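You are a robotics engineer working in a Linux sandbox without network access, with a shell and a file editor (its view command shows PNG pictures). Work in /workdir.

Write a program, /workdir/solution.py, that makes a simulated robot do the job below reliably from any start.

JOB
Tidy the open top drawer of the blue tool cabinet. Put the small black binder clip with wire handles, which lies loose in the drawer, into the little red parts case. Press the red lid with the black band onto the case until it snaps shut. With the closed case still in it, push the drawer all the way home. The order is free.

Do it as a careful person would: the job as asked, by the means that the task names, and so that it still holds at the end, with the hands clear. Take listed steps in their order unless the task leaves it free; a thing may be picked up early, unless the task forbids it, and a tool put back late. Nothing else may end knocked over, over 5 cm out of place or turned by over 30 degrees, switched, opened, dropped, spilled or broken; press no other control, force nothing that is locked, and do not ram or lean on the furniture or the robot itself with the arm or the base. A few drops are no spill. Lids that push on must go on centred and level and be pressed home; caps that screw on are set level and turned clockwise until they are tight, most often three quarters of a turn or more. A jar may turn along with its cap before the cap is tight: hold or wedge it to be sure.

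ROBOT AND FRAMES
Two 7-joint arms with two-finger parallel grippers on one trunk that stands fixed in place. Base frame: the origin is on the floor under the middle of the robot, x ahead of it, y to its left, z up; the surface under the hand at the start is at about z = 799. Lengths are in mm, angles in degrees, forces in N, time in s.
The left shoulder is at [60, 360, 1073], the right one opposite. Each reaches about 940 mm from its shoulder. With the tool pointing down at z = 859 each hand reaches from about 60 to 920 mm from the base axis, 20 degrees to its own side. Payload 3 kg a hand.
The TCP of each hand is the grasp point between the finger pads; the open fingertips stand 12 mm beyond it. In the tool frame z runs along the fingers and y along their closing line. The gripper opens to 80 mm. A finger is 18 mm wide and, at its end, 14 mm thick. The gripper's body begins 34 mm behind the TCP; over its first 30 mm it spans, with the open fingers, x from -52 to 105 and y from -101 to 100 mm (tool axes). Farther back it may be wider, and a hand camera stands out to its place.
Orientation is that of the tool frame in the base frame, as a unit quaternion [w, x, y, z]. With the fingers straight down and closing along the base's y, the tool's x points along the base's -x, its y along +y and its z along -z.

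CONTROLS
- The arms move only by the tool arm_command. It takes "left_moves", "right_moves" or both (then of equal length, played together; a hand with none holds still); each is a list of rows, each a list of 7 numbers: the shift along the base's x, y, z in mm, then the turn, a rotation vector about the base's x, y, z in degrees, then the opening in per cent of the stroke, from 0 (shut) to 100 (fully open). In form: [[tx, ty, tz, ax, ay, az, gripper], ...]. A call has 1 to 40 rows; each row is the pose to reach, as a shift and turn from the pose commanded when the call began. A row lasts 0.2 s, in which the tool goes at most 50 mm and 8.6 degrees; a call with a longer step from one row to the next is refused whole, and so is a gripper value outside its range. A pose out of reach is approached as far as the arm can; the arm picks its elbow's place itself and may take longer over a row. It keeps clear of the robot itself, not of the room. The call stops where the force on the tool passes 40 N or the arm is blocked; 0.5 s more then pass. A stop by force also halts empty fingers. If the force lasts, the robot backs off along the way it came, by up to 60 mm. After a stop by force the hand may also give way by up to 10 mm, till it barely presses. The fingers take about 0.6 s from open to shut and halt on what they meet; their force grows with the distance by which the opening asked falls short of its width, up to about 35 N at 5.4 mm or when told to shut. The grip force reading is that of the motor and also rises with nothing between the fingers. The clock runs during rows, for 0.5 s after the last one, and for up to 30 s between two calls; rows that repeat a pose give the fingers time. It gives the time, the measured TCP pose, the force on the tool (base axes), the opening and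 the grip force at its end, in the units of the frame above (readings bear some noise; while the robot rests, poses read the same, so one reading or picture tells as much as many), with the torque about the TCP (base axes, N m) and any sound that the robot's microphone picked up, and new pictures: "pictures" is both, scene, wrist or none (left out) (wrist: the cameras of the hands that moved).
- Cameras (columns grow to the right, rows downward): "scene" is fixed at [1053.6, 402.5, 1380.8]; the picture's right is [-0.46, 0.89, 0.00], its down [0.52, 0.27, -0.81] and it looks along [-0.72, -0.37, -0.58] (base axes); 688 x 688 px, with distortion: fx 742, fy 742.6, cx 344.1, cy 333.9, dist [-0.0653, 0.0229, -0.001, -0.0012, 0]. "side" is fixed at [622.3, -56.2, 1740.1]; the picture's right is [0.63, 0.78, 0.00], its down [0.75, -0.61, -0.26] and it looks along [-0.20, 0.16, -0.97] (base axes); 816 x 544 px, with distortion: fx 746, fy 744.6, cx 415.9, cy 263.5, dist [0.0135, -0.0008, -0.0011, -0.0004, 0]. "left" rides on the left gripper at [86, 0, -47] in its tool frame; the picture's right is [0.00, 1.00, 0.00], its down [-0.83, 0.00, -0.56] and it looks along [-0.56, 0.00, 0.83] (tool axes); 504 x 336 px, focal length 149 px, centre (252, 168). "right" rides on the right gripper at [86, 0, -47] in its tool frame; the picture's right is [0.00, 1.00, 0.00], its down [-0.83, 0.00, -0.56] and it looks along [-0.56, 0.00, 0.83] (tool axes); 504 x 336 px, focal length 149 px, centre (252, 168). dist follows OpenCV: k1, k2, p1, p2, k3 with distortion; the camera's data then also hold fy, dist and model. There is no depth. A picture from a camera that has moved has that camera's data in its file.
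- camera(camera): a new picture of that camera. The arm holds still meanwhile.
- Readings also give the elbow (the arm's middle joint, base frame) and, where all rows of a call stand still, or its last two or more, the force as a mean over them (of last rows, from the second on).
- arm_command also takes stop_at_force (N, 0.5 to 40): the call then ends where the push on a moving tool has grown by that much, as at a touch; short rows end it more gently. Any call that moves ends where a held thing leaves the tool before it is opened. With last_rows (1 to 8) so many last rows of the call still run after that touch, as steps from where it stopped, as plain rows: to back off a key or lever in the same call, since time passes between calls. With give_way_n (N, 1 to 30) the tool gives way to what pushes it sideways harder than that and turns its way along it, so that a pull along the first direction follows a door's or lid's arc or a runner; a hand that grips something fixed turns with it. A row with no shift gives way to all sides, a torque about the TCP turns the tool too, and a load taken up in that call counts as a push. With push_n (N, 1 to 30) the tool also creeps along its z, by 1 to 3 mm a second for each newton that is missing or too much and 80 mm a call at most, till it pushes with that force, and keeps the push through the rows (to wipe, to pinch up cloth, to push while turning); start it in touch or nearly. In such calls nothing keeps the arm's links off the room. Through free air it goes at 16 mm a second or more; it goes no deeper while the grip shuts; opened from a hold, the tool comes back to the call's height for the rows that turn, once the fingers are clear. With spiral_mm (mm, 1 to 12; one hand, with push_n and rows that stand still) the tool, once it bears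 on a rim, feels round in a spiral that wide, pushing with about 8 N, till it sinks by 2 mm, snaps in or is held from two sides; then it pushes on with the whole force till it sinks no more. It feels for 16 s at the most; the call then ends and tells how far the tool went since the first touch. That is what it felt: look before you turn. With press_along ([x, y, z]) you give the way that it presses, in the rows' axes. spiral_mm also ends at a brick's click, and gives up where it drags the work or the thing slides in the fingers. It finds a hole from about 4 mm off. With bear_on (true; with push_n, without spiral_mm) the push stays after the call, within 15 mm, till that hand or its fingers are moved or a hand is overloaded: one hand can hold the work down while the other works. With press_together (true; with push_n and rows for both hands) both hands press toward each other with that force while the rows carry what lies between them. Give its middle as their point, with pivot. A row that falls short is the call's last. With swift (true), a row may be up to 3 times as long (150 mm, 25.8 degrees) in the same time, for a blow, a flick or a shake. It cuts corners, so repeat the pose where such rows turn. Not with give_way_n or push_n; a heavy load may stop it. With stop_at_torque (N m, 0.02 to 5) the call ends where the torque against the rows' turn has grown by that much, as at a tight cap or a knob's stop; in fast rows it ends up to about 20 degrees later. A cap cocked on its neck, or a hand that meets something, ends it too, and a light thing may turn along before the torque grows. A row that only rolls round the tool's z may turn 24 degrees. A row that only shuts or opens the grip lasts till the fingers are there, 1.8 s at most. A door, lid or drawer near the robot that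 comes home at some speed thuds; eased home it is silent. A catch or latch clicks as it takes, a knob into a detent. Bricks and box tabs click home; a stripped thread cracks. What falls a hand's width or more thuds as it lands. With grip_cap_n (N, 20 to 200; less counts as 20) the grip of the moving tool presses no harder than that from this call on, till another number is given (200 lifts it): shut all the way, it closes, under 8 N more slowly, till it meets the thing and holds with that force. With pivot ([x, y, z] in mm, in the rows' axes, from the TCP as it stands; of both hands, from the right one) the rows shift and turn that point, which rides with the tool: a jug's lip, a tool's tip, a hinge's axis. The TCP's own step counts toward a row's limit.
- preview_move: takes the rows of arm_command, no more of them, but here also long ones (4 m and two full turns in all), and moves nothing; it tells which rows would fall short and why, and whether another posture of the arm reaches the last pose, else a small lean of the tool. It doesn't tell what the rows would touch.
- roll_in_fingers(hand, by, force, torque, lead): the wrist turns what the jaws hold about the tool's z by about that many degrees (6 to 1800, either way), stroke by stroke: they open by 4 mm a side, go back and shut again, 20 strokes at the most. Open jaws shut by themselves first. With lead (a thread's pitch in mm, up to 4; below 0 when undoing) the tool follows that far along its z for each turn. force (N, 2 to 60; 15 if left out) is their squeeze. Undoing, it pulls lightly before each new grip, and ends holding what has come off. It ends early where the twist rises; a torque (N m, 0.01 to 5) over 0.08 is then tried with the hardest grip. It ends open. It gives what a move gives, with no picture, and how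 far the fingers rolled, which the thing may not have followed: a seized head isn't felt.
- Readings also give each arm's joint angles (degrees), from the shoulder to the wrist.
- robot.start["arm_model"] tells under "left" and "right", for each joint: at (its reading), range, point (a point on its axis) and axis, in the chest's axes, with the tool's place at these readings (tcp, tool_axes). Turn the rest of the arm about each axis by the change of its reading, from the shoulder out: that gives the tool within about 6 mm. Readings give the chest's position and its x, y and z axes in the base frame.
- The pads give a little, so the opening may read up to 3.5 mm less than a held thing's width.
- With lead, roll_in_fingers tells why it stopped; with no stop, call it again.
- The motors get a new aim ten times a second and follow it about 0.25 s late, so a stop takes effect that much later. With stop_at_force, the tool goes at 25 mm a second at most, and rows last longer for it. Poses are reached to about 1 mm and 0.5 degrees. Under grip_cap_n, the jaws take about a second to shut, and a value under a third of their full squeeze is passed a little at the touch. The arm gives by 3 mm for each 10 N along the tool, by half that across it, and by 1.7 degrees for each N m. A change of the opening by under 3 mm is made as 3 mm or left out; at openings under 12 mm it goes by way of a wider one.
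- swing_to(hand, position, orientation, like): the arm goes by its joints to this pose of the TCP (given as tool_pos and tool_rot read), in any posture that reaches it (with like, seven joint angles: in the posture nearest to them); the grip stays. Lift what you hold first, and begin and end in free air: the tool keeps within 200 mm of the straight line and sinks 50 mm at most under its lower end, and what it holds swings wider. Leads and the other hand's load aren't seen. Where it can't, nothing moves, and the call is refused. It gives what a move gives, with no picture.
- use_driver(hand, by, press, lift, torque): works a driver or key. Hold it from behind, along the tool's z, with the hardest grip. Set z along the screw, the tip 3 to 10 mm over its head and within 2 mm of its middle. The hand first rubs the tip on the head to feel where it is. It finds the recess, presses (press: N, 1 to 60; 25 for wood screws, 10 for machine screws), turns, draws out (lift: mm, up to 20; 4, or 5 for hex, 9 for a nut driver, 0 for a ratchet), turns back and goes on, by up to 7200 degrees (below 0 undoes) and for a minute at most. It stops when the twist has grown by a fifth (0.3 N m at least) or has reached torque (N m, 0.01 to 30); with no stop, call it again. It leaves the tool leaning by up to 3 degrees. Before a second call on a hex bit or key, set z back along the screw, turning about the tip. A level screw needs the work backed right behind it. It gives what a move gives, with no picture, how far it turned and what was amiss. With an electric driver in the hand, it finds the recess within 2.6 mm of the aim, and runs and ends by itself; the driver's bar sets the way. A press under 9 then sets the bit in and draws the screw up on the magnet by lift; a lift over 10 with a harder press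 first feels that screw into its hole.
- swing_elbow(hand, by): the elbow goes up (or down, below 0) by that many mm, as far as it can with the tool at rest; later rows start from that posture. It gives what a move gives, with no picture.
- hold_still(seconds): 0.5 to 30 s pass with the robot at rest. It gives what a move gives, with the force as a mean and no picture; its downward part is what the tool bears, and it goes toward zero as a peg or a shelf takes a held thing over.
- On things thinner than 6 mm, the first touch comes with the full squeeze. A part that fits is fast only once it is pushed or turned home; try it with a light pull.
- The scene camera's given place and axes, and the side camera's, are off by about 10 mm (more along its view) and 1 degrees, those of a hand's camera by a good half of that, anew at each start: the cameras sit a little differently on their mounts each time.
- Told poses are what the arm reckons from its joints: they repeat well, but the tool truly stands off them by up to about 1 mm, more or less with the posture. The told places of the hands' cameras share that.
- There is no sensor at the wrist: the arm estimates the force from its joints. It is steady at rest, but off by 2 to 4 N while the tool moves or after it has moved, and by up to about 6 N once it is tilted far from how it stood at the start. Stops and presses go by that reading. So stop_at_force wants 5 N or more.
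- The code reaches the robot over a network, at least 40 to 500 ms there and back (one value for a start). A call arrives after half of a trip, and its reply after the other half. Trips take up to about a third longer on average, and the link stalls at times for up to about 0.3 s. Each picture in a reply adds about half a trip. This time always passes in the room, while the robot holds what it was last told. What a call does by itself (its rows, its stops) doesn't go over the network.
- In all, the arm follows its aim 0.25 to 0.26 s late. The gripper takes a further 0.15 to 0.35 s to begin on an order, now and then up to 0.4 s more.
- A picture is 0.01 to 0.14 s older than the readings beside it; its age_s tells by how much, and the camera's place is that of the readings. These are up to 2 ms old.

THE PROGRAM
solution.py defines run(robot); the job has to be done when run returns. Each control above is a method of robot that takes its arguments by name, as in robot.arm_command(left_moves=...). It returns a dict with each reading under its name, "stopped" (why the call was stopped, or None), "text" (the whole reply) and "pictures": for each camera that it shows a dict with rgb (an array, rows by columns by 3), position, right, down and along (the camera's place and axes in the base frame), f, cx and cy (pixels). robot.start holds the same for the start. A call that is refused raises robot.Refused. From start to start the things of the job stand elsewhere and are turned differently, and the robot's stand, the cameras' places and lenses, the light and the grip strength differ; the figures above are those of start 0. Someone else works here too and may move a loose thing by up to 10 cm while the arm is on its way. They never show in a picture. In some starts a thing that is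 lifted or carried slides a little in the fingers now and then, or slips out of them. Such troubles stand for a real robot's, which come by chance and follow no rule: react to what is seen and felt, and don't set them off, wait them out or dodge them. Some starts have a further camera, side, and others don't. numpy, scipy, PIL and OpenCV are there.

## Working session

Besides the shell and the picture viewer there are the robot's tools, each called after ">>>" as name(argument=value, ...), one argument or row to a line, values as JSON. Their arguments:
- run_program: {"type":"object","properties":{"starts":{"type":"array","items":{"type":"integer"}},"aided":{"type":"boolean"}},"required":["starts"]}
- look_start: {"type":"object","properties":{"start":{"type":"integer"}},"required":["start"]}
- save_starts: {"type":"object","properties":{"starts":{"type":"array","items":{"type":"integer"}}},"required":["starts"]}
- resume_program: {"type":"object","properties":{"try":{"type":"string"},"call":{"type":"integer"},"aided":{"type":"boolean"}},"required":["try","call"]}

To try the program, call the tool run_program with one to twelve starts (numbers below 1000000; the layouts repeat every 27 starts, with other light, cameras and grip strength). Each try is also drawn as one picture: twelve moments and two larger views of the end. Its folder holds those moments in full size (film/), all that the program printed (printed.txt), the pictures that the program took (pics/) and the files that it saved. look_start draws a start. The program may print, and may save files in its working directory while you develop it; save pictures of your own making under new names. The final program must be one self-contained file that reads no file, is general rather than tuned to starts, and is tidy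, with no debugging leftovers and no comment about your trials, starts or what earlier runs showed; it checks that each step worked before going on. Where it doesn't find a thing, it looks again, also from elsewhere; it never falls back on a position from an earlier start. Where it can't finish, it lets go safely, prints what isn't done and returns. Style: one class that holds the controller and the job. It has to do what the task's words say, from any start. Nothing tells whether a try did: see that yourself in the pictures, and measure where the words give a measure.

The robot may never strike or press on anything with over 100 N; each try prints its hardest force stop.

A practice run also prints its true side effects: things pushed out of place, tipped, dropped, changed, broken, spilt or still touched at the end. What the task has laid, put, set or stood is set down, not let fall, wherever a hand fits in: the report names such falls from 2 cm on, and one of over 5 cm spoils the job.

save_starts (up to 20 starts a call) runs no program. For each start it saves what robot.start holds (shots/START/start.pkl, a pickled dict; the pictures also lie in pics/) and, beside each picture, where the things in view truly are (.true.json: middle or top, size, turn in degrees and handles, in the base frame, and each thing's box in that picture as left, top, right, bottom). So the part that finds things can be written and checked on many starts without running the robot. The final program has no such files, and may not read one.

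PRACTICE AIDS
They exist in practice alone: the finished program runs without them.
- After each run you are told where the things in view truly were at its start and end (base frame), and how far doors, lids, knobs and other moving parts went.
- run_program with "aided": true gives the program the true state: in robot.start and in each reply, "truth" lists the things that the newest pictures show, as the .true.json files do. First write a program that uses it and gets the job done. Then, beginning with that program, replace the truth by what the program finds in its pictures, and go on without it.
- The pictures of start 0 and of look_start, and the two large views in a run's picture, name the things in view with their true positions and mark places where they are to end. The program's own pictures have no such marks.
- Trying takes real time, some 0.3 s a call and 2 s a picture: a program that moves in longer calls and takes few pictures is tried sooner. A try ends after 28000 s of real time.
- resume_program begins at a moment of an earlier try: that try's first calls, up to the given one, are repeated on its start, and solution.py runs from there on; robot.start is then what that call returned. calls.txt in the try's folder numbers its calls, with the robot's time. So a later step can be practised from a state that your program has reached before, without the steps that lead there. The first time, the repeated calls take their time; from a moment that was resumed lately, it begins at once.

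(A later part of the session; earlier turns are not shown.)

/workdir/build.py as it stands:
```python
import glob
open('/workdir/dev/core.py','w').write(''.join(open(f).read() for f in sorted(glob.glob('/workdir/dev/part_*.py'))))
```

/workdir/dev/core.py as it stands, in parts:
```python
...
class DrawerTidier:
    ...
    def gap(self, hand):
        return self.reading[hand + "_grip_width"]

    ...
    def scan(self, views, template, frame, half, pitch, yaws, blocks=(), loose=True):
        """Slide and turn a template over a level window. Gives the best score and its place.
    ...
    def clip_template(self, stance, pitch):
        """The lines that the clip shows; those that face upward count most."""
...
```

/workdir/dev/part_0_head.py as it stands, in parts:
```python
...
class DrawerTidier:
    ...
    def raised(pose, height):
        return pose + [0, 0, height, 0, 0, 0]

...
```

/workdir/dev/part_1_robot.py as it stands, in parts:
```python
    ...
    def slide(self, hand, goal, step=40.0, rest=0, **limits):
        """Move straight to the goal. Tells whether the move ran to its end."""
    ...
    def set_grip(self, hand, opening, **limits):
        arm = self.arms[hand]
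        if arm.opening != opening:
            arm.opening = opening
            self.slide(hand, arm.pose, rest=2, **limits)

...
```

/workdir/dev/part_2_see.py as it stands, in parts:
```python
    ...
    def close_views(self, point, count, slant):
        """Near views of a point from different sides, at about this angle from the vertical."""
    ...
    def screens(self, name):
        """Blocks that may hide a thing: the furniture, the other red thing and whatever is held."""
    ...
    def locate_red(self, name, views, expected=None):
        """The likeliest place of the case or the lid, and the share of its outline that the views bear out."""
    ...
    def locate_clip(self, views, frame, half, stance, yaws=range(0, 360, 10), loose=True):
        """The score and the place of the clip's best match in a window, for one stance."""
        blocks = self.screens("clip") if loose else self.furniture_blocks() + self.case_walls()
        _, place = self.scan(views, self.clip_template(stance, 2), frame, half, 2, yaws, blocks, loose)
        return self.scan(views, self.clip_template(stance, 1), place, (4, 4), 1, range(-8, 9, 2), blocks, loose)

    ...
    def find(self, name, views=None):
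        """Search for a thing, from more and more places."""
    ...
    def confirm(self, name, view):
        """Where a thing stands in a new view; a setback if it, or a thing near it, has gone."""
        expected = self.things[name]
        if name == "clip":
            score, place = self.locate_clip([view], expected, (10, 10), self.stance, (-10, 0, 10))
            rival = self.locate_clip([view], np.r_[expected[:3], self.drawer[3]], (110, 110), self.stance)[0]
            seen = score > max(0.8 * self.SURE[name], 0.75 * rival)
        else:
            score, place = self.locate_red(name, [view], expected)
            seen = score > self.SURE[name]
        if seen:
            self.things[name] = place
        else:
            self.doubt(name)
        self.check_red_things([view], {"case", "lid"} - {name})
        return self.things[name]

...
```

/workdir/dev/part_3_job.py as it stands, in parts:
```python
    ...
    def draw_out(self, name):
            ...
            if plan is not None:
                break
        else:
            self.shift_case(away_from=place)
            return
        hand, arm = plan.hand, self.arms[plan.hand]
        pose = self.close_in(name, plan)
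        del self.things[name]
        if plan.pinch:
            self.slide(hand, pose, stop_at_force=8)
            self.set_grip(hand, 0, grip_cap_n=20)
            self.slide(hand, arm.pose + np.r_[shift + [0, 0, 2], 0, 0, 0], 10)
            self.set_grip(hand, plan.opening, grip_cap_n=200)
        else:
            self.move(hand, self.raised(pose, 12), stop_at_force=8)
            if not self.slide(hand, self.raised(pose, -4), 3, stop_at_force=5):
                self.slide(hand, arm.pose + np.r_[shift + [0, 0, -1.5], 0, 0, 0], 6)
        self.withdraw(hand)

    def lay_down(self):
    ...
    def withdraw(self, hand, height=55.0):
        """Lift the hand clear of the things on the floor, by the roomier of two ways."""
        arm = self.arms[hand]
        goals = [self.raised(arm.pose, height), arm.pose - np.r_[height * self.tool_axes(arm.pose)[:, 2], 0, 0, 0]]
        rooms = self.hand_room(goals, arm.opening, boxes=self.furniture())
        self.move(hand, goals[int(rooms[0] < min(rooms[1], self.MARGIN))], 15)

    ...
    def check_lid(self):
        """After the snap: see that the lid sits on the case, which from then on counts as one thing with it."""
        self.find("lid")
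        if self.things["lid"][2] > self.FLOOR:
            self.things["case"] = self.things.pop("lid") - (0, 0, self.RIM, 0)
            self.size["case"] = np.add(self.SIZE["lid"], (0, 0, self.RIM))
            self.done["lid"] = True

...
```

```bash
cd /workdir && for s in 0 1; do sed 's/  */ /g; s/ 799\.//' runs/015_start$s/log.txt | cut -c1-150; done
```

```text
[0 t=0] drawer [458.9 177.3 0. -45.3] 308
[23 t=48] found lid [ 131.3 -149.4 90. ] 0.81 err [1 0 0] z799 tilt 0
[29 t=67] found case [236.8 155.3 54.7] 0.99 err [0 0 0] z799 tilt 0
[36 t=85] found clip [ 32.5 62. -120. ] lying 0.36 0.23 0.16 err [0 0 1] z799 tilt 0
[36 t=85] surveyed [458.7 177.4 0. -45. ] 311 12 home [237.1 155.1 54.8]
[36 t=85] pick case left [211.7 119.8 838. -35.3 0. 0. ] w 3
[38 t=94] conf case 1.03 err [ 0 0 -1] z799 tilt 0
[40 t=96] conf case 1.00 err [ 0 0 -1] z799 tilt 0
[43 t=101] set down [188. 119.6 838. -35.2 0. 0. ]
[52 t=112] found case [213.7 154.6 54.7] 0.99 err [0 0 0] z799 tilt 0
[52 t=112] pinch clip [ 32.5 62. -120. ] left [ 49.8 63.1 815.2 -180. -25. 0. ] open 60.0 by [70. 0. 0.]
[54 t=120] conf clip ['0.33', '0.33'] err [ 0 0 -1] z799 tilt 0
[56 t=122] conf clip ['0.23', '0.25'] err [ 4 -5 3] z799 tilt 0
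[71 t=151] found clip [ 33.8 69.3 -122. ] lying 0.37 0.21 0.14 err [ 0 0 -2] z799 tilt 0
[71 t=151] pinch clip [ 33.8 69.3 -122. ] left [ 48.9 73.1 815.2 -172. -25. 0. ] open 70.0 by [ 76.6 -64.3 0. ]
[73 t=164] conf clip ['0.33', '0.33'] err [1 0 4] z799 tilt 0
[75 t=166] conf clip ['0.20', '0.19'] err [ 2 -1 4] z799 tilt 0
 [78] !! stopped in row 4 (left hand): the force on the tool passed its limit at 40 N (the readings are from after the stop); the commanded
[92 t=199] found clip [ 43.6 65.9 -118. ] lying 0.54 0.33 0.17 err [-1 0 -3] z799 tilt 0
[92 t=199] pinch clip [ 43.6 65.9 -118. ] left [ 59.8 67.5 814.4 -178. -15. 0. ] open 60.0 by [100. -0. 0.]
[96 t=210] conf clip ['0.43', '0.43'] err [ 1 -1 -1] z799 tilt 0
[98 t=212] conf clip ['0.35', '0.32'] err [ 0 0 -1] z799 tilt 0
[113 t=245] found clip [139.5 68. -88. ] lying 0.57 0.23 0.18 err [-1 0 -1] z799 tilt 0
[113 t=245] pick clip left [121.5 67.4 814. 2. 0. 0. ] w 32
[115 t=252] conf clip ['0.41', '0.42'] err [-1 -1 -1] z799 tilt 0
[117 t=255] conf clip ['0.39', '0.40'] err [-1 1 1] z799 tilt 0
[122 t=263] conf case 0.90 err [0 0 0] z799 tilt 0
[131 t=279] conf case 1.02 err [0 0 0] z799 tilt 0
[131 t=279] in case True lying 0.49 0.31 0.23 [803.0, 820.0]
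[131 t=279] pick lid left [ 131.3 -150.4 815.4 -90. 10. 0. ] w 52
[133 t=283] conf lid 0.86 err [0 0 0] z799 tilt 0
[135 t=284] conf lid 0.82 err [0 0 0] z799 tilt 0
[140 t=295] conf case 0.81 err [-2 0 0] z799 tilt 0
[140 t=295] seat [ 211.9 153.2 857. -125.7 10.2 0. ] vs blind [-1. 0.4 1.6]
 [147] !! heard: snap
[148 t=307] pressed True [-0.1 0.2 -0.4]
[155 t=313] found lid [212.5 154.4 54.6] 0.99 err [0 0 0] z839 tilt 0
[155 t=313] shut
 [163] !! heard: click
{'clip': True, 'lid': True, 'case': True, 'drawer': True}
[0 t=0] drawer [463.4 108.8 0. -44.9] 308
[26 t=48] found lid [ 131.4 -149.9 90.1] 0.89 err [0 1 0] z799 tilt 0
[28 t=52] found case [ 215.8 -105. 87.6] 1.01 err [-1 0 0] z799 tilt 0
[39 t=86] found clip [ 79.5 158.2 174. ] lying 0.48 0.21 0.12 err [ 1 2 -3] z799 tilt 0
[39 t=86] surveyed [458.3 107.5 0. -45.2] 312 11 home [ 216.6 -105.6 87.5]
[39 t=86] drag lid [ 131.4 -149.9 90.1] left [ 131.4 -149.9 824. -165. 0. 0. ] open 0.0 by [-6.9 39.4 0. ]
[41 t=90] conf lid 0.82 err [0 0 0] z799 tilt 0
[43 t=92] conf lid 0.87 err [1 1 0] z799 tilt 0
[52 t=103] found lid [ 126.9 -118.5 90. ] 0.85 err [1 0 0] z799 tilt 0
[52 t=103] pick case left [ 214. -148.5 838. -2.4 0. 0. ] w 3
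[54 t=112] conf case 1.03 err [ 0 -1 1] z799 tilt 0
[56 t=114] conf case 1.02 err [0 0 0] z799 tilt 0
[59 t=118] set down [ 217.7 -111.1 838. 17.5 0. 0. ]
[69 t=131] found case [205.9 -69.3 107.4] 0.90 err [0 0 0] z799 tilt 0
[69 t=131] pinch clip [ 79.5 158.2 174. ] left [ 78.5 164.4 815.4 -36. 30. 0. ] open 80.0 by [ 65. -112.6 0. ]
[71 t=138] conf clip ['0.53', '0.55'] err [-3 -2 -1] z799 tilt 0
[73 t=140] conf clip ['0.63', '0.63'] err [-1 0 -1] z799 tilt 0
[88 t=170] found clip [ 145.5 34. -178. ] lying 0.48 0.27 0.22 err [ 0 -1 3] z799 tilt 0
[88 t=170] pick clip left [144.9 52. 814. -88. 0. 0. ] w 32
[90 t=175] conf clip ['0.37', '0.37'] err [-1 1 -1] z799 tilt 0
[92 t=177] conf clip ['0.40', '0.39'] err [0 1 1] z799 tilt 0
[97 t=185] conf case 0.99 err [0 0 1] z799 tilt 0
[105 t=196] conf case 0.96 err [0 0 0] z799 tilt 0
[105 t=196] in case True lying 0.48 0.30 0.22 [803.0, 820.0]
[105 t=196] pick lid left [ 126.9 -117.5 815.4 -90. -10. 0. ] w 52
[107 t=200] conf lid 0.82 err [1 0 0] z799 tilt 0
[109 t=202] conf lid 0.86 err [1 1 0] z799 tilt 0
[114 t=209] conf case 0.71 err [1 1 0] z799 tilt 0
[114 t=209] seat [205.7 -67.7 855.6 -72.3 -10.3 0. ] vs blind [0.1 0.1 0.2]
 [121] !! heard: snap
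[122 t=220] pressed True [-0.7 0.4 0.3]
[127 t=223] NOT FOUND lid 0.00 
[129 t=227] NOT FOUND lid 0.00 
[131 t=230] NOT FOUND lid 0.00 
[136 t=240] found lid [205.6 -69.2 107.7] 0.91 err [0 1 1] z839 tilt 0
[136 t=240] pick case right [205.1 -67.7 834.9 107.7 15. 0. ] w 50
[142 t=262] conf case 0.90 err [-1 1 0] z799 tilt 0
[144 t=263] conf case 0.80 err [-1 1 0] z799 tilt 0
[147 t=268] set down [191.7 -98.4 834.9 87.5 15. 0. ]
[156 t=278] found case [ 189.8 -101. 87.5] 0.96 err [-1 1 0] z799 tilt 0
[156 t=278] shut
 [168] !! heard: click
{'clip': True, 'lid': True, 'case': True, 'drawer': True}
```

View /workdir/runs/015_start0/film.png

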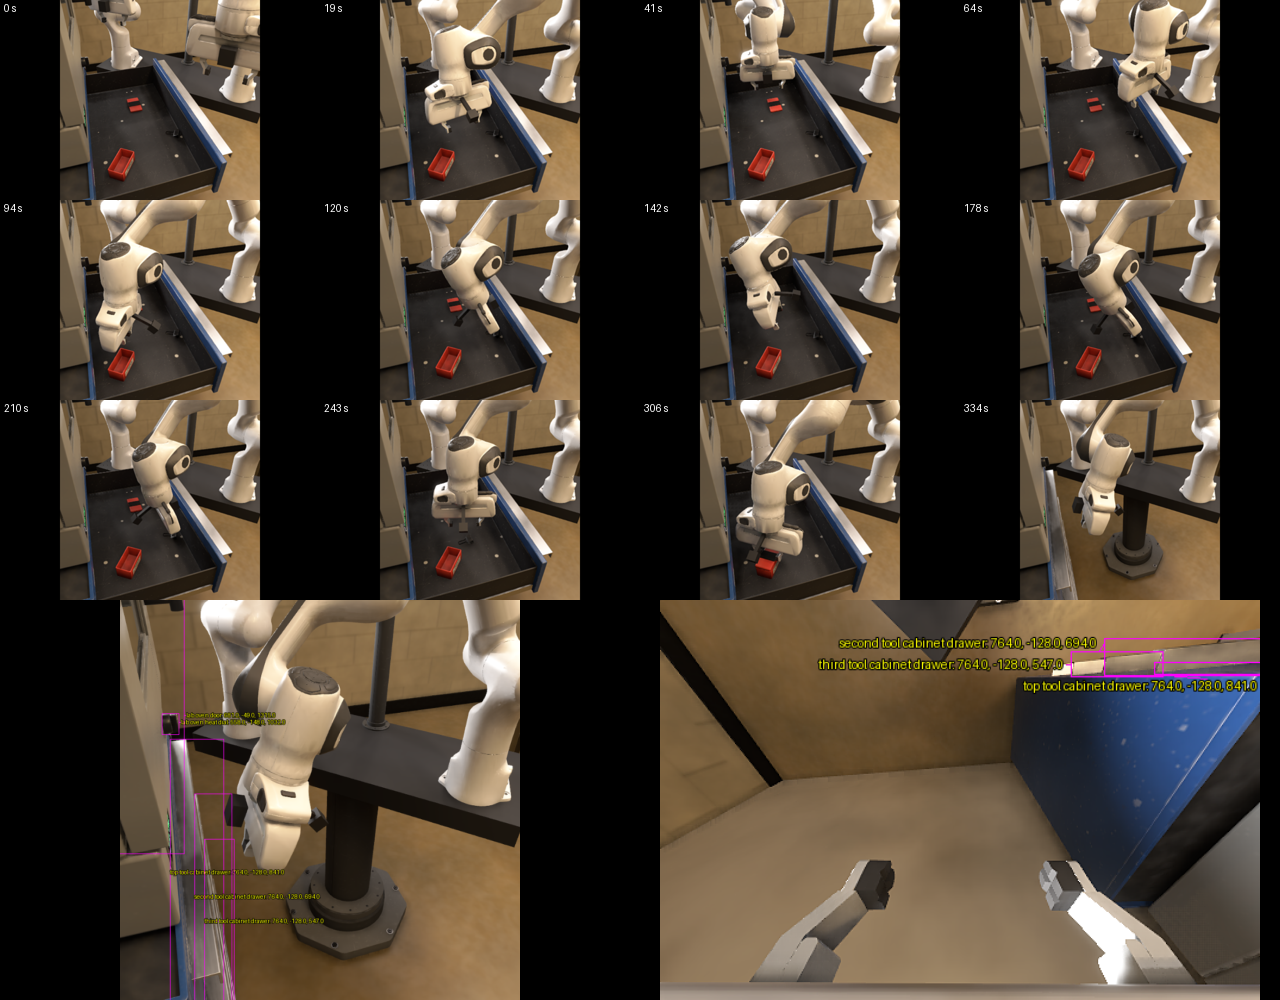

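```bash
cd /workdir && cat t7.py; python3 t7.py 015_start0 55 62 left; python3 t7.py 015_start0 75 81 left
```

```text
import pickle,sys,numpy as np
sys.path.insert(0,'dev')
np.set_printoptions(precision=1,suppress=True,linewidth=200)
run,a,b=sys.argv[1],int(sys.argv[2]),int(sys.argv[3]); h=sys.argv[4] if len(sys.argv)>4 else 'left'
name=sys.argv[5] if len(sys.argv)>5 else 'binder clip'
L=pickle.load(open(f'runs/{run}/log.pkl','rb'))
for i in range(a,min(b+1,len(L))):
    n,k,r,T=L[i]; t=T.get(name,{})
    if n=='camera': print(i,'camera',k,t.get('centre'),t.get('yaw'),t.get('tilt')); continue
    kk={x:(y if not x.endswith('moves') else (len(y),np.round(y[-1],1).tolist())) for x,y in k.items()}
    print(i,n,kk,'\n    ->',np.array(r[h+'_tool_pos']),'F',np.array(r[h+'_contact_force']),'w',r[h+'_grip_width'],(r.get('stopped') or '')[:50],'|',t.get('centre'),t.get('yaw'),t.get('tilt'),t.get('foot_top_z'))
55 arm_command {'left_moves': (3, [-0.4, -0.4, -35.8, 0.0, 0.0, -2.0, 75.0])} 
    -> [538.2 186.3 844. ] F [-1.6  1.7  2.3] w 59.4  | [525.0, 198.0, 807.0] -166.0 0 [799.0, 816.0]
56 camera {'camera': 'left'} [525.0, 198.0, 807.0] -166.0 0
57 arm_command {'left_moves': (1, [4.0, -4.2, -29.2, -0.0, -0.0, 4.0, 75.0]), 'stop_at_force': 8} 
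    -> [542.5 182.5 815.1] F [-1.6  0.6  3.5] w 59.4  | [525.0, 198.0, 807.0] -166.0 0 [799.0, 816.0]
58 arm_command {'left_moves': (3, [0.0, 0.0, 0.0, 0.0, 0.0, 0.0, 0.0]), 'grip_cap_n': 20} 
    -> [543.2 182.6 816.7] F [-2.   0.8  6.7] w 0.0  | [531.0, 204.0, 807.0] -165.0 1 [798.0, 816.0]
59 arm_command {'left_moves': (8, [49.5, -49.5, 2.0, 0.0, 0.0, 0.0, 0.0])} 
    -> [591.9 132.7 816.5] F [-2.3  1.   1.5] w 0.0  | [532.0, 202.0, 807.0] -165.0 0 [799.0, 816.0]
60 arm_command {'left_moves': (3, [0.0, 0.0, 0.0, 0.0, 0.0, 0.0, 75.0]), 'grip_cap_n': 200} 
    -> [591.8 132.7 816.6] F [-2.3  1.   1.6] w 60.3  | [532.0, 202.0, 807.0] -165.0 0 [799.0, 816.0]
61 arm_command {'left_moves': (4, [0.0, 0.0, 55.0, 0.0, 0.0, 0.0, 75.0])} 
    -> [591.9 133.3 872.3] F [-1.5  1.   0.5] w 60.3  | [532.0, 202.0, 807.0] -165.0 0 [799.0, 816.0]
62 camera {'camera': 'scene'} [532.0, 202.0, 807.0] -165.0 0
75 camera {'camera': 'left'} [532.0, 202.0, 807.0] -165.0 0
76 arm_command {'left_moves': (1, [1.3, -0.6, -29.2, 0.0, 0.0, 0.0, 87.5]), 'stop_at_force': 8} 
    -> [548.4 195.2 815. ] F [-2.2  0.4  2.4] w 69.9  | [532.0, 202.0, 807.0] -165.0 0 [799.0, 816.0]
77 arm_command {'left_moves': (3, [0.0, 0.0, 0.0, 0.0, 0.0, 0.0, 0.0]), 'grip_cap_n': 20} 
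    -> [549.8 194.5 817.7] F [-0.7  0.9  9.1] w 0.0  | [536.0, 208.0, 807.0] -161.0 0 [799.0, 815.0]
78 arm_command {'left_moves': (11, [8.7, -99.6, 2.0, 0.0, 0.0, 0.0, 0.0])} 
    -> [550.5 177.5 817.7] F [-1.8 -0.5  1. ] w 0.0 stopped in row 4 (left hand): the force on the too | [537.0, 193.0, 807.0] -160.0 0 [799.0, 816.0]
79 arm_command {'left_moves': (3, [0.0, 0.0, 0.0, 0.0, 0.0, 0.0, 87.5]), 'grip_cap_n': 200} 
    -> [550.5 177.4 817.7] F [-1.8 -0.5  1. ] w 69.5  | [537.0, 193.0, 807.0] -160.0 0 [799.0, 816.0]
80 arm_command {'left_moves': (4, [0.0, 0.0, 55.0, 0.0, 0.0, 0.0, 87.5])} 
    -> [550.  178.3 872.8] F [-2.   0.5  1.6] w 69.5  | [537.0, 193.0, 807.0] -160.0 0 [799.0, 816.0]
81 camera {'camera': 'scene'} [537.0, 193.0, 807.0] -160.0 0
```

```bash
cd /workdir && cat > ed.py <<'E'
class Ed:
    def __init__(s,part): 
        import glob; s.p=glob.glob(f'/workdir/dev/*{part}*.py')[0]; s.s=open(s.p).read()
    def rep(s,a,b):
        assert s.s.count(a)==1,(s.s.count(a),a); s.s=s.s.replace(a,b); s.save(); return s
    def between(s,a,b,new):
        i=s.s.index(a); j=s.s.index(b,i); s.s=s.s[:i]+new+s.s[j:]; s.save(); return s
    def save(s): open(s.p,'w').write(s.s)
E
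python3 - <<'E'
from ed import *
e=Ed('2_see')
e.between('''            score, place = self.locate_clip([view], expected''','''        else:
            score, place = self.locate_red(name, [view], expected)''','''            score, place = self.scan([view], self.clip_template(self.stance, 1), expected, (3, 3), 1, (-4, 0, 4),
                                     self.screens(name))[0], expected
            rival = self.locate_clip([view], np.r_[expected[:3], self.drawer[3]], (110, 110), self.stance)[0]
            seen = score > max(0.14, 0.65 * rival)
            self.last = (round(score, 2), round(rival, 2))
''')
e=Ed('3_job')
e.between('''        if plan.pinch:''','''        self.withdraw(hand)
''','''        if self.slide(hand, self.raised(pose, 5 if plan.pinch else 12), stop_at_force=8):
            touched = not self.slide(hand, self.raised(pose, -5), 2, stop_at_force=5)
            if plan.pinch:
                self.slide(hand, self.raised(arm.pose, 0.5))
                self.set_grip(hand, 0, grip_cap_n=20)
                if self.gap(hand) > 2:
                    self.slide(hand, arm.pose + np.r_[shift + (0, 0, 3), 0, 0, 0], 10, stop_at_force=15)
                self.set_grip(hand, plan.opening, grip_cap_n=200)
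            elif touched:
                self.slide(hand, arm.pose + np.r_[shift + (0, 0, -1.5), 0, 0, 0], 6, stop_at_force=20)
''')
e.rep('''        self.find("lid")
        if self.things["lid"][2] > self.FLOOR:''','''        self.find("lid", self.close_views(self.things["case"][:3] + (0, 0, self.RIM), 1, 8))
        if self.things["lid"][2] > self.FLOOR:''')
E
python3 build.py; cat > show.sh <<'E'
#!/bin/bash
# show.sh RUN [lines] [extra filter]
for d in runs/$1_start*; do echo "== $d"; grep -v "heard\| conf \|\] shut\|\] drawer\|pressed True\| seat \|^{${3:+\\|$3}" $d/log.txt | sed 's/  */ /g; s/ 799\.//; s/ t=[0-9]*//; s/z799 tilt 0//' | cut -c1-140 | head -${2:-30}; done
E
```

```text
(no output)
```

>>> run_program(
  starts=[27,38,40,31,7,15],
  aided=true,
)

```text
start 27: the program ran to its end; ended at 248 s after 134 calls; force stops 0; side effects: none; picture: runs/016_start27/film.png
truly, at the start (base frame, mm): binder clip middle [525.0, 198.0, 807.0], turned -166.0 degrees; red fuse case middle [736.0, 119.0, 819.0], turned -171.0 degrees; top tool cabinet drawer middle [531.0, 105.0, 841.0], slid to 330.0 (shut 0.0, open 375.0); lab oven heat dial middle [558.0, -148.0, 1032.0], turned to -0.0 degrees (shut 0.0, open 270.0); lab oven door middle [681.0, -49.0, 1315.0], turned to 0.0 degrees (shut 0.0, open 110.0); fuse case lid middle [445.0, -21.0, 806.0], turned 45.0 degrees
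truly, at the end (base frame, mm): red fuse case middle [961.0, -106.0, 819.0], turned 180.0 degrees; top tool cabinet drawer middle [764.0, -128.0, 841.0], slid to 0.0 (shut 0.0, open 375.0); lab oven heat dial middle [558.0, -148.0, 1032.0], turned to -0.0 degrees (shut 0.0, open 270.0); second tool cabinet drawer middle [764.0, -128.0, 694.0], slid to 0.0 (shut 0.0, open 375.0); fuse case lid middle [961.0, -106.0, 846.0], turned 0.0 degrees; lab oven door middle [681.0, -49.0, 1315.0], turned to 0.0 degrees (shut 0.0, open 110.0); third tool cabinet drawer middle [764.0, -128.0, 547.0], slid to 0.0 (shut 0.0, open 375.0)
truly, parts that move: top tool cabinet drawer slides from 0 (shut) to 375 (open) mm: 330 at the start, 0 to 330 on the way, 0 at the end; lab oven heat dial turns from 0 (shut) to 270 (open) degrees: -0 at the start, -0 to -0 on the way, -0 at the end; lab oven door turns from 0 (shut) to 110 (open) degrees: 0 at the start, 0 to 0 on the way, 0 at the end; second tool cabinet drawer slides from 0 (shut) to 375 (open) mm: 0 at the start, 0 to 0 on the way, 0 at the end; third tool cabinet drawer slides from 0 (shut) to 375 (open) mm: 0 at the start, 0 to 0 on the way, 0 at the end
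{'clip': True, 'lid': True, 'case': True, 'drawer': True} | setbacks 0 leant 0 cpu 35 s

start 38: the program ran to its end; ended at 173 s after 91 calls; force stops 0; side effects: none; picture: runs/016_start38/film.png
truly, at the start (base frame, mm): binder clip middle [806.0, 110.0, 807.0], turned 128.0 degrees; red fuse case middle [686.0, 35.0, 819.0], turned -48.0 degrees; top tool cabinet drawer middle [602.0, 35.0, 841.0], slid to 330.0 (shut 0.0, open 375.0); lab oven heat dial middle [629.0, -219.0, 1032.0], turned to -0.0 degrees (shut 0.0, open 270.0); lab oven door middle [752.0, -120.0, 1315.0], turned to 0.0 degrees (shut 0.0, open 110.0); fuse case lid middle [516.0, -92.0, 806.0], turned 45.0 degrees
truly, at the end (base frame, mm): red fuse case middle [924.0, -194.0, 819.0], turned -47.0 degrees; top tool cabinet drawer middle [835.0, -199.0, 841.0], slid to 0.0 (shut 0.0, open 375.0); lab oven heat dial middle [629.0, -219.0, 1032.0], turned to -0.0 degrees (shut 0.0, open 270.0); fuse case lid middle [924.0, -194.0, 846.0], turned 133.0 degrees; second tool cabinet drawer middle [835.0, -199.0, 694.0], slid to 0.0 (shut 0.0, open 375.0); lab oven door middle [752.0, -120.0, 1315.0], turned to 0.0 degrees (shut 0.0, open 110.0); third tool cabinet drawer middle [835.0, -199.0, 547.0], slid to 0.0 (shut 0.0, open 375.0)
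truly, parts that move: top tool cabinet drawer slides from 0 (shut) to 375 (open) mm: 330 at the start, 0 to 330 on the way, 0 at the end; lab oven heat dial turns from 0 (shut) to 270 (open) degrees: -0 at the start, -0 to -0 on the way, -0 at the end; lab oven door turns from 0 (shut) to 110 (open) degrees: 0 at the start, 0 to 0 on the way, 0 at the end; second tool cabinet drawer slides from 0 (shut) to 375 (open) mm: 0 at the start, 0 to 0 on the way, 0 at the end; third tool cabinet drawer slides from 0 (shut) to 375 (open) mm: 0 at the start, 0 to 0 on the way, 0 at the end
{'clip': True, 'lid': True, 'case': True, 'drawer': True} | setbacks 0 leant 0 cpu 20 s

start 40: the program ran to its end; ended at 307 s after 141 calls; force stops 0; side effects: none; picture: runs/016_start40/film.png
truly, at the start (base frame, mm): binder clip middle [542.0, 114.0, 807.0], turned -177.0 degrees; red fuse case middle [702.0, 125.0, 819.0], turned 5.0 degrees; top tool cabinet drawer middle [551.0, 0.0, 841.0], slid to 330.0 (shut 0.0, open 375.0); lab oven heat dial middle [749.0, -160.0, 1032.0], turned to 0.0 degrees (shut 0.0, open 270.0); fuse case lid middle [580.0, -150.0, 806.0], turned 90.0 degrees; lab oven door middle [766.0, -3.0, 1315.0], turned to 0.0 degrees (shut 0.0, open 110.0)
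truly, at the end (base frame, mm): red fuse case middle [1038.0, 124.0, 819.0], turned 5.0 degrees; top tool cabinet drawer middle [881.0, 0.0, 841.0], slid to 0.0 (shut 0.0, open 375.0); lab oven heat dial middle [749.0, -160.0, 1032.0], turned to 0.0 degrees (shut 0.0, open 270.0); second tool cabinet drawer middle [881.0, 0.0, 694.0], slid to 0.0 (shut 0.0, open 375.0); lab oven door middle [766.0, -3.0, 1315.0], turned to 0.0 degrees (shut 0.0, open 110.0); fuse case lid middle [1038.0, 124.0, 846.0], turned -175.0 degrees; third tool cabinet drawer middle [881.0, 0.0, 547.0], slid to 0.0 (shut 0.0, open 375.0)
truly, parts that move: top tool cabinet drawer slides from 0 (shut) to 375 (open) mm: 330 at the start, 0 to 330 on the way, 0 at the end; lab oven heat dial turns from 0 (shut) to 270 (open) degrees: 0 at the start, 0 to 0 on the way, 0 at the end; lab oven door turns from 0 (shut) to 110 (open) degrees: 0 at the start, 0 to 0 on the way, 0 at the end; second tool cabinet drawer slides from 0 (shut) to 375 (open) mm: 0 at the start, 0 to 0 on the way, 0 at the end; third tool cabinet drawer slides from 0 (shut) to 375 (open) mm: 0 at the start, 0 to 0 on the way, 0 at the end
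{'clip': True, 'lid': True, 'case': True, 'drawer': True} | setbacks 1 leant 0 cpu 26 s

start 31: the program ran to its end; ended at 218 s after 115 calls; force stops 0; side effects: none; picture: runs/016_start31/film.png
truly, at the start (base frame, mm): binder clip middle [367.0, 166.0, 807.0], turned 21.0 degrees; red fuse case middle [536.0, -74.0, 819.0], turned -10.0 degrees; top tool cabinet drawer middle [401.0, 50.0, 841.0], slid to 330.0 (shut 0.0, open 375.0); lab oven heat dial middle [599.0, -110.0, 1032.0], turned to -0.0 degrees (shut 0.0, open 270.0); lab oven door middle [616.0, 47.0, 1315.0], turned to 0.0 degrees (shut 0.0, open 110.0); fuse case lid middle [430.0, -100.0, 806.0], turned 90.0 degrees
truly, at the end (base frame, mm): binder clip middle [874.0, -74.0, 811.0], turned -101.0 degrees; red fuse case middle [872.0, -73.0, 819.0], turned -10.0 degrees; top tool cabinet drawer middle [731.0, 50.0, 841.0], slid to 0.0 (shut 0.0, open 375.0); lab oven heat dial middle [599.0, -110.0, 1032.0], turned to -0.0 degrees (shut 0.0, open 270.0); second tool cabinet drawer middle [731.0, 50.0, 694.0], slid to 0.0 (shut 0.0, open 375.0); fuse case lid middle [872.0, -73.0, 846.0], turned -9.0 degrees; lab oven door middle [616.0, 47.0, 1315.0], turned to 0.0 degrees (shut 0.0, open 110.0); third tool cabinet drawer middle [731.0, 50.0, 547.0], slid to 0.0 (shut 0.0, open 375.0)
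truly, parts that move: top tool cabinet drawer slides from 0 (shut) to 375 (open) mm: 330 at the start, 0 to 330 on the way, 0 at the end; lab oven heat dial turns from 0 (shut) to 270 (open) degrees: -0 at the start, -0 to -0 on the way, -0 at the end; lab oven door turns from 0 (shut) to 110 (open) degrees: 0 at the start, 0 to 0 on the way, 0 at the end; second tool cabinet drawer slides from 0 (shut) to 375 (open) mm: 0 at the start, 0 to 0 on the way, 0 at the end; third tool cabinet drawer slides from 0 (shut) to 375 (open) mm: 0 at the start, 0 to 0 on the way, 0 at the end
{'clip': True, 'lid': True, 'case': True, 'drawer': True} | setbacks 0 leant 0 cpu 27 s

start 7: the program ran to its end; ended at 522 s after 220 calls; force stops 0; side effects: none; picture: runs/016_start7/film.png
truly, at the start (base frame, mm): binder clip middle [368.0, 100.0, 807.0], turned 89.0 degrees; red fuse case middle [544.0, 211.0, 819.0], turned 105.0 degrees; top tool cabinet drawer middle [602.0, -35.0, 841.0], slid to 330.0 (shut 0.0, open 375.0); lab oven heat dial middle [855.0, -8.0, 1032.0], turned to -0.0 degrees (shut 0.0, open 270.0); lab oven door middle [756.0, 115.0, 1315.0], turned to 0.0 degrees (shut 0.0, open 110.0); fuse case lid middle [728.0, -120.0, 806.0], turned 135.0 degrees
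truly, at the end (base frame, mm): red fuse case middle [778.0, 444.0, 819.0], turned 92.0 degrees; top tool cabinet drawer middle [835.0, 199.0, 841.0], slid to 0.0 (shut 0.0, open 375.0); lab oven heat dial middle [855.0, -8.0, 1032.0], turned to -0.0 degrees (shut 0.0, open 270.0); second tool cabinet drawer middle [835.0, 199.0, 694.0], slid to 0.0 (shut 0.0, open 375.0); fuse case lid middle [778.0, 444.0, 846.0], turned 91.0 degrees; lab oven door middle [756.0, 115.0, 1315.0], turned to 0.0 degrees (shut 0.0, open 110.0); third tool cabinet drawer middle [835.0, 199.0, 547.0], slid to 0.0 (shut 0.0, open 375.0)
truly, parts that move: top tool cabinet drawer slides from 0 (shut) to 375 (open) mm: 330 at the start, 0 to 330 on the way, 0 at the end; lab oven heat dial turns from 0 (shut) to 270 (open) degrees: -0 at the start, -0 to -0 on the way, -0 at the end; lab oven door turns from 0 (shut) to 110 (open) degrees: 0 at the start, 0 to 0 on the way, 0 at the end; second tool cabinet drawer slides from 0 (shut) to 375 (open) mm: 0 at the start, 0 to 0 on the way, 0 at the end; third tool cabinet drawer slides from 0 (shut) to 375 (open) mm: 0 at the start, 0 to 0 on the way, 0 at the end
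{'clip': True, 'lid': True, 'case': True, 'drawer': True} | setbacks 1 leant 0 cpu 68 s

start 15: the program ran to its end; ended at 1899 s after 777 calls; force stops 0; side effects: red box was pushed out of place; red box is still touched; picture: runs/016_start15/film.png
truly, at the start (base frame, mm): binder clip middle [759.0, 157.0, 807.0], turned -100.0 degrees; red fuse case middle [442.0, 74.0, 819.0], turned 88.0 degrees; top tool cabinet drawer middle [496.0, 70.0, 841.0], slid to 330.0 (shut 0.0, open 375.0); lab oven heat dial middle [523.0, -183.0, 1032.0], turned to 0.0 degrees (shut 0.0, open 270.0); lab oven door middle [646.0, -85.0, 1315.0], turned to 0.0 degrees (shut 0.0, open 110.0); fuse case lid middle [410.0, -57.0, 806.0], turned 45.0 degrees
truly, at the end (base frame, mm): binder clip middle [808.0, 75.0, 807.0], turned -99.0 degrees; red fuse case middle [269.0, 538.0, 1115.0], turned -170.0 degrees; top tool cabinet drawer middle [496.0, 70.0, 841.0], slid to 330.0 (shut 0.0, open 375.0); lab oven heat dial middle [523.0, -183.0, 1032.0], turned to 0.0 degrees (shut 0.0, open 270.0); fuse case lid middle [410.0, -57.0, 806.0], turned 45.0 degrees; lab oven door middle [646.0, -85.0, 1315.0], turned to 0.0 degrees (shut 0.0, open 110.0); second tool cabinet drawer middle [729.0, -163.0, 694.0], slid to 0.0 (shut 0.0, open 375.0)
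truly, parts that move: top tool cabinet drawer slides from 0 (shut) to 375 (open) mm: 330 at the start, 330 to 330 on the way, 330 at the end; lab oven heat dial turns from 0 (shut) to 270 (open) degrees: 0 at the start, 0 to 0 on the way, 0 at the end; lab oven door turns from 0 (shut) to 110 (open) degrees: 0 at the start, 0 to 0 on the way, 0 at the end; second tool cabinet drawer slides from 0 (shut) to 375 (open) mm: 0 at the start, 0 to 0 on the way, 0 at the end; third tool cabinet drawer slides from 0 (shut) to 375 (open) mm: 0 at the start, 0 to 0 on the way, 0 at the end
{'clip': False, 'lid': False, 'case': False, 'drawer': False} | setbacks 24 leant 0 cpu 153 s
```

```bash
cd /workdir && ./show.sh 016 26 "found lid\|surveyed" | grep -v "^\[.*pick lid"; grep -c "" runs/016_start15/log.txt
```

```text
== runs/016_start15
[27] found case [ 61.4 -35. 133. ] 1.01 err [0 0 0] 
[38] found clip [227.1 248.4 -54. ] lying 0.28 0.27 0.18 err [-49 82 0] 
[38] pick case left [ 92.3 -65.7 839.9 43. 15. 0. ] w 3
[45] set down [128.5 -53.8 839.9 43. 15. 0. ]
[54] found case [ 97.3 -23. 133.1] 1.02 err [-1 0 0] 
[54] pinch clip [227.1 248.4 -54. ] left [213.3 238.6 814.4 66. -15. 0. ] open 60.0 by [-35. -60.6 0. ]
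[56] DOUBT clip (0.05, 0.22) err [-49 82 0] 
Setback: the clip is no longer where it was
[67] found clip [315. 227. 38.] standing 0.22 0.31 0.22 err [-2 5 92] 
[67] stroke case [ 97.3 -23. 133.1] left [ 97.3 -23. 837. -150. 0. 0. ] open 0 by [54.5 19.8 0. ]
[81] found case [134.5 -0.5 124. ] 0.99 err [-1 0 0] 
[81] stroke case [134.5 -0.5 124. ] left [134.5 -0.5 837. -60. 0. 0. ] open 0 by [58. 0. 0.]
[94] found case [176.4 11.4 121.9] 0.97 err [1 0 0] 
[94] pick case left [176.4 11.4 833. -58.1 0. 0. ] w 50
[101] set down [ 97.7 -23.1 833. -47. 0. 0. ]
[110] found case [ 98. -23.3 132.9] 0.99 err [ 0 -1 0] 
[110] stroke case [ 98. -23.3 132.9] left [ 98. -23.3 837. -150. 0. 0. ] open 0 by [54.5 19.8 0. ]
[123] found case [134.4 -0.7 125.2] 1.01 err [0 0 0] 
[123] stroke case [134.4 -0.7 125.2] left [ 134.4 -0.7 837. -120. 0. 0. ] open 0 by [58. 0. 0.]
[136] found case [169.9 6.1 134.5] 0.95 err [ 0 -1 -1] 
[136] pick case left [169.9 6.1 833. -45.5 0. 0. ] w 50
 [143] !! stopped in row 2 (left hand): the held thing left the tool; the commanded pose is now the measured one
Setback: the left hand was stopped: stopped in row 2 (left hand): the held thing left the tool; the commanded pose is now the measured one
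[143] set down [169.5 6.3 833. -45.7 0. 0. ]
[152] NOT FOUND case 0.38 
[156] NOT FOUND case 0.34 
== runs/016_start27
[30] found case [237.5 155.2 54.6] 0.99 err [0 0 1] 
[37] found clip [ 33.6 62.5 -120. ] lying 0.37 0.25 0.09 err [1 0 1] 
[37] pick case left [212.3 119.7 838. -35.4 0. 0. ] w 3
[44] set down [195.1 124.9 838. -45.3 0. 0. ]
[53] found case [225.3 155.3 44.9] 0.99 err [0 0 0] 
[53] pinch clip [ 33.6 62.5 -120. ] left [ 50.9 63.6 815.2 -180. -25. 0. ] open 60.0 by [ 94. -34.2 0. ]
[78] found clip [122.5 29. -90. ] lying 0.58 0.25 0.14 err [ 1 -1 -1] 
[78] pick clip left [106.6 29. 816.4 -0. 20. 0. ] w 32
[101] in case True lying 0.52 0.33 0.25 [803.0, 820.0]
== runs/016_start31
[29] found case [ 236.8 -124.3 170.3] 1.00 err [-2 0 0] 
[38] found clip [ 68.8 115.1 22. ] lying 0.43 0.26 0.15 err [0 0 1] 
[38] pinch clip [ 68.8 115.1 22. ] left [ 71.6 114.6 812.5 -168. 0. 0. ] open 80.0 by [ 65. -112.6 0. ]
[61] found clip [132.6 3.3 22. ] lying 0.44 0.17 0.16 err [0 0 1] 
[61] pick clip right [139.4 -13.4 814. 112. 0. 0. ] w 32
[80] in case True lying 0.43 0.27 0.31 [803.0, 820.0]
== runs/016_start38
[34] found case [159.8 59.6 176.8] 1.00 err [-1 0 0] 
[40] found clip [192.5 197.8 174. ] lying 0.47 0.22 0.15 err [0 0 1] 
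[40] pick clip left [194.1 212.7 816.9 -96. 30. 0. ] w 32
[57] in case True lying 0.41 0.24 0.13 [803.0, 820.0]
== runs/016_start40
[29] found case [253.6 125.1 5.2] 1.00 err [ 0 -1 0] 
[40] found clip [ 94.5 114. -176. ] lying 0.53 0.22 0.24 err [ 0 -1 1] 
[40] pinch clip [ 94.5 114. -176. ] left [ 94.5 114. 812.5 -176. 0. 0. ] open 80.0 by [37.6 13.7 0. ]
[67] found clip [ 132.5 127. -174. ] lying 0.52 0.25 0.18 err [0 0 2] 
[67] pick clip left [130.6 144.9 814. -84. 0. 0. ] w 32
[89] in case True lying 0.47 0.23 0.26 [803.0, 820.0]
 [97] !! stopped in row 14 (left hand): the held thing left the tool; the commanded pose is now the measured one
Setback: the left hand was stopped: stopped in row 14 (left hand): the held thing left the tool; the commanded pose is now the measured one
[97] set down [ 130.9 -147.8 815.4 -90.1 -10. 0. ]
== runs/016_start7
[30] found case [236.9 213.9 60.4] 0.99 err [2 1 1] 
[39] found clip [ 34.5 262. 44. ] lying 0.46 0.26 0.14 err [1 2 0] 
[39] pick case left [215.4 176.1 838. -29.6 0. 0. ] w 3
Setback: the case does not lie where it was expected
[41] drag clip [ 34.5 262. 44. ] left [ 42.6 191.6 829.8 -0. 45. 0. ] open 80.0 by [ 17.4 -98.5 0. ]
[63] found clip [ 30.4 249.3 44. ] lying 0.37 0.24 0.12 err [ 1 -2 1] 
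[63] drag clip [ 30.4 249.3 44. ] left [ 43.5 196.6 829.8 -15. 45. 0. ] open 80.0 by [ 22.6 -128. 0. ]
[86] found clip [ 33.8 238.5 36. ] lying 0.35 0.19 0.12 err [ 1 1 -2] 
[86] drag clip [ 33.8 238.5 36. ] left [ 62.3 187.6 823. -165. 0. 0. ] open 80.0 by [ 65. -112.6 0. ]
[105] found clip [ 42.8 227. 28. ] lying 0.41 0.17 0.19 err [ 2 0 -3] 
[105] drag clip [ 42.8 227. 28. ] left [ 70.3 173.9 823. -165. 0. 0. ] open 80.0 by [ 65. -112.6 0. ]
[123] found clip [ 44.6 225.2 28. ] lying 0.41 0.17 0.17 err [ 1 0 -1] 
[123] drag clip [ 44.6 225.2 28. ] left [ 62.4 169.2 822. -165. 0. 0. ] open 80.0 by [ 65. -112.6 0. ]
[142] found clip [109.6 115.6 24. ] lying 0.52 0.21 0.20 err [ 0 1 -1] 
[142] pick clip left [117. 99.2 814. 114. 0. 0. ] w 32
[159] in case True lying 0.49 0.20 0.18 [803.0, 820.0]
[183] NOT FOUND lid 0.00 
[187] NOT FOUND lid 0.00 
[192] pick case left [ 171. 157.6 834.9 -120. 15. 0. ] w 50
[199] set down [ 210.3 194.5 834.9 -133.8 15. 0. ]
[208] found case [229. 213.8 46.6] 0.91 err [0 0 0] 
283
```

```bash
cd /workdir && sed 's/  */ /g; s/ 799\.//' runs/016_start15/log.txt | sed -n '38,62p' | cut -c1-150; python3 t7.py 016_start15 140 153 left "red fuse case" | cut -c1-200;  python3 t7.py 016_start40 95 104 left "fuse case lid" | cut -c1-200; grep -B2 -A3 "Setback" runs/016_start7/log.txt | sed 's/  */ /g'
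```

```text
[140 t=227] conf case 1.00 err [ 0 0 -1] z799 tilt 0
 [143] !! stopped in row 2 (left hand): the held thing left the tool; the commanded pose is now the measured one
Setback: the left hand was stopped: stopped in row 2 (left hand): the held thing left the tool; the commanded pose is now the measured one
[143 t=232] set down [169.5 6.3 833. -45.7 0. 0. ]
[152 t=248] NOT FOUND case 0.38 
[156 t=259] NOT FOUND case 0.34 
[161 t=271] NOT FOUND case 0.34 
[165 t=278] NOT FOUND case 0.26 
[170 t=289] NOT FOUND case 0.26 
[172 t=293] NOT FOUND case 0.00 
[177 t=312] NOT FOUND case 0.00 
[179 t=316] NOT FOUND case 0.00 
[181 t=321] NOT FOUND case 0.00 
[183 t=326] NOT FOUND case 0.00 
[185 t=329] NOT FOUND case 0.00 
Setback: the case is nowhere to be seen
[188 t=329] NOT FOUND case 0.00 
[194 t=354] NOT FOUND case 0.00 
[196 t=359] NOT FOUND case 0.00 
[198 t=361] NOT FOUND case 0.00 
[200 t=367] NOT FOUND case 0.00 
[202 t=370] NOT FOUND case 0.00 
Setback: no clear way to park the left hand
[207 t=375] NOT FOUND case 0.25 
[211 t=386] NOT FOUND case 0.28 
140 camera {'camera': 'left'} [547.0, 27.0, 819.0] 90.0 0
141 arm_command {'left_moves': (1, [0.0, 0.0, -29.2, 0.0, 0.0, -0.3, 87.5]), 'stop_at_force': 8} 
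    -> [547.8  27.1 832.8] F [0.6 0.7 2.1] w 70.0  | [547.0, 27.0, 819.0] 90.0 0 [799.0, 839.0]
142 arm_command {'left_moves': (3, [0.0, 0.0, 0.0, 0.0, 0.0, 0.0, 0.0])} 
    -> [547.8  27.1 832.9] F [0.4 0.4 1.6] w 50.0  | [548.0, 27.0, 819.0] 89.0 0 [799.0, 839.0]
143 arm_command {'left_moves': (2, [0.0, 0.0, 22.0, 0.0, 0.0, 0.0, 0.0])} 
    -> [547.8  27.1 855.4] F [-0.3  1.4  0.6] w 40.1 stopped in row 2 (left hand): the held thing left  | [548.0, 27.0, 819.0] 89.0 0 [799.0, 839.0]
144 arm_command {'left_moves': (1, [-0.7, -0.3, -0.4, 0.2, -0.0, 0.1, 0.0])} 
    -> [547.7  26.9 855.3] F [-0.1  1.5  0.5] w 0.0  | [548.0, 27.0, 819.0] 89.0 0 [799.0, 839.0]
145 arm_command {'left_moves': (1, [0.0, 0.0, -22.0, 0.0, 0.0, 0.0, 0.0]), 'stop_at_force': 6} 
    -> [547.   26.7 833. ] F [1.  1.3 2. ] w 0.0  | [548.0, 27.0, 819.0] 89.0 0 [799.0, 839.0]
146 arm_command {'left_moves': (3, [0.0, 0.0, 0.0, 0.0, 0.0, 0.0, 87.5])} 
    -> [547.4  26.9 833.5] F [0.  0.7 4.4] w 19.4  | [548.0, 27.0, 819.0] 89.0 0 [799.0, 839.0]
147 arm_command {'left_moves': (4, [0.0, 0.0, 55.0, 0.0, 0.0, 0.0, 87.5])} 
    -> [547.4  26.7 887.5] F [0.  0.  0.4] w 19.4  | [547.0, 27.0, 873.0] 89.0 0 [852.0, 893.0]
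148 camera {'camera': 'scene'} [547.0, 27.0, 873.0] 89.0 0
149 camera {'camera': 'left'} [547.0, 27.0, 873.0] 89.0 0
150 camera {'camera': 'side'} [547.0, 27.0, 873.0] 89.0 0
151 arm_command {'left_moves': (8, [-70.6, -63.0, 36.0, 0.0, 0.0, -54.3, 100.0])} 
    -> [476.8 -36.3 923.9] F [ 0.2 -0.1  0.8] w 19.4  | [477.0, -36.0, 909.0] 34.0 0 [889.0, 929.0]
152 camera {'camera': 'left'} [477.0, -36.0, 909.0] 34.0 0
153 arm_command {'left_moves': (15, [148.4, 160.0, 86.0, 5.7, -0.5, 99.9, 100.0])} 
    -> [ 624.7  123.9 1010.1] F [-1.3  1.1 -0.4] w 19.4  | [624.0, 125.0, 995.0] 135.0 5 [971.0, 1019.0]
95 arm_command {'left_moves': (3, [0.0, 0.0, 0.0, 0.0, 0.0, 0.0, 0.0])} 
    -> [ 579.  -148.7  815. ] F [ 1.1 -1.6  2.1] w 51.2  | [579.0, -150.0, 806.0] 90.0 0 [799.0, 812.0]
96 arm_command {'left_moves': (5, [0.0, 0.0, 55.0, 0.0, 0.0, 0.0, 0.0])} 
    -> [ 578.9 -148.5  870.3] F [ 0.6 -2.7 -2.8] w 50.8  | [579.0, -150.0, 854.0] 90.0 1 [846.0, 861.0]
97 arm_command {'left_moves': (20, [120.2, 273.0, 13.0, -0.0, -0.0, 94.9, 0.0])} 
    -> [658.8  31.5 879.3] F [-0.6 -1.   1.5] w 28.8 stopped in row 14 (left hand): the held thing left | [652.0, 15.0, 806.0] 147.0 0 [799.0, 812.0]
98 arm_command {'left_moves': (11, [-79.4, -180.3, -41.9, 0.5, -0.1, -62.7, 0.0])} 
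    -> [ 579.6 -147.6  837.1] F [-0.1 -0.2  0.7] w 0.0  | [652.0, 15.0, 806.0] 147.0 0 [799.0, 812.0]
99 arm_command {'left_moves': (1, [0.0, 0.0, -22.0, 0.0, 0.0, 0.0, 0.0]), 'stop_at_force': 6} 
    -> [ 579.3 -148.2  815.5] F [-0.1 -0.5  2. ] w 0.0  | [652.0, 15.0, 806.0] 147.0 0 [799.0, 812.0]
100 arm_command {'left_moves': (3, [0.0, 0.0, 0.0, 0.0, 0.0, 0.0, 95.0])} 
    -> [ 579.3 -148.2  815.6] F [ 0.1 -0.4  2.1] w 76.0  | [652.0, 15.0, 806.0] 147.0 0 [799.0, 812.0]
101 arm_command {'left_moves': (4, [0.0, 0.0, 55.0, 0.0, 0.0, 0.0, 95.0])} 
    -> [ 579.1 -148.2  869.3] F [-0.5 -2.1 -1.1] w 76.0  | [652.0, 15.0, 806.0] 147.0 0 [799.0, 812.0]
102 camera {'camera': 'scene'} [652.0, 15.0, 806.0] 147.0 0
103 camera {'camera': 'left'} [652.0, 15.0, 806.0] 147.0 0
104 camera {'camera': 'side'} [652.0, 15.0, 806.0] 147.0 0
[39 t=105] pick case left [215.4 176.1 838. -29.6 0. 0. ] w 3
[41 t=118] conf case 0.84 err [1 0 0] z799 tilt 0
Setback: the case does not lie where it was expected
[41 t=118] drag clip [ 34.5 262. 44. ] left [ 42.6 191.6 829.8 -0. 45. 0. ] open 80.0 by [ 17.4 -98.5 0. ]
[43 t=126] conf clip (0.53, 0.55) err [1 2 0] z799 tilt 0
[45 t=129] conf clip (0.34, 0.33) err [1 2 0] z799 tilt 0
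```

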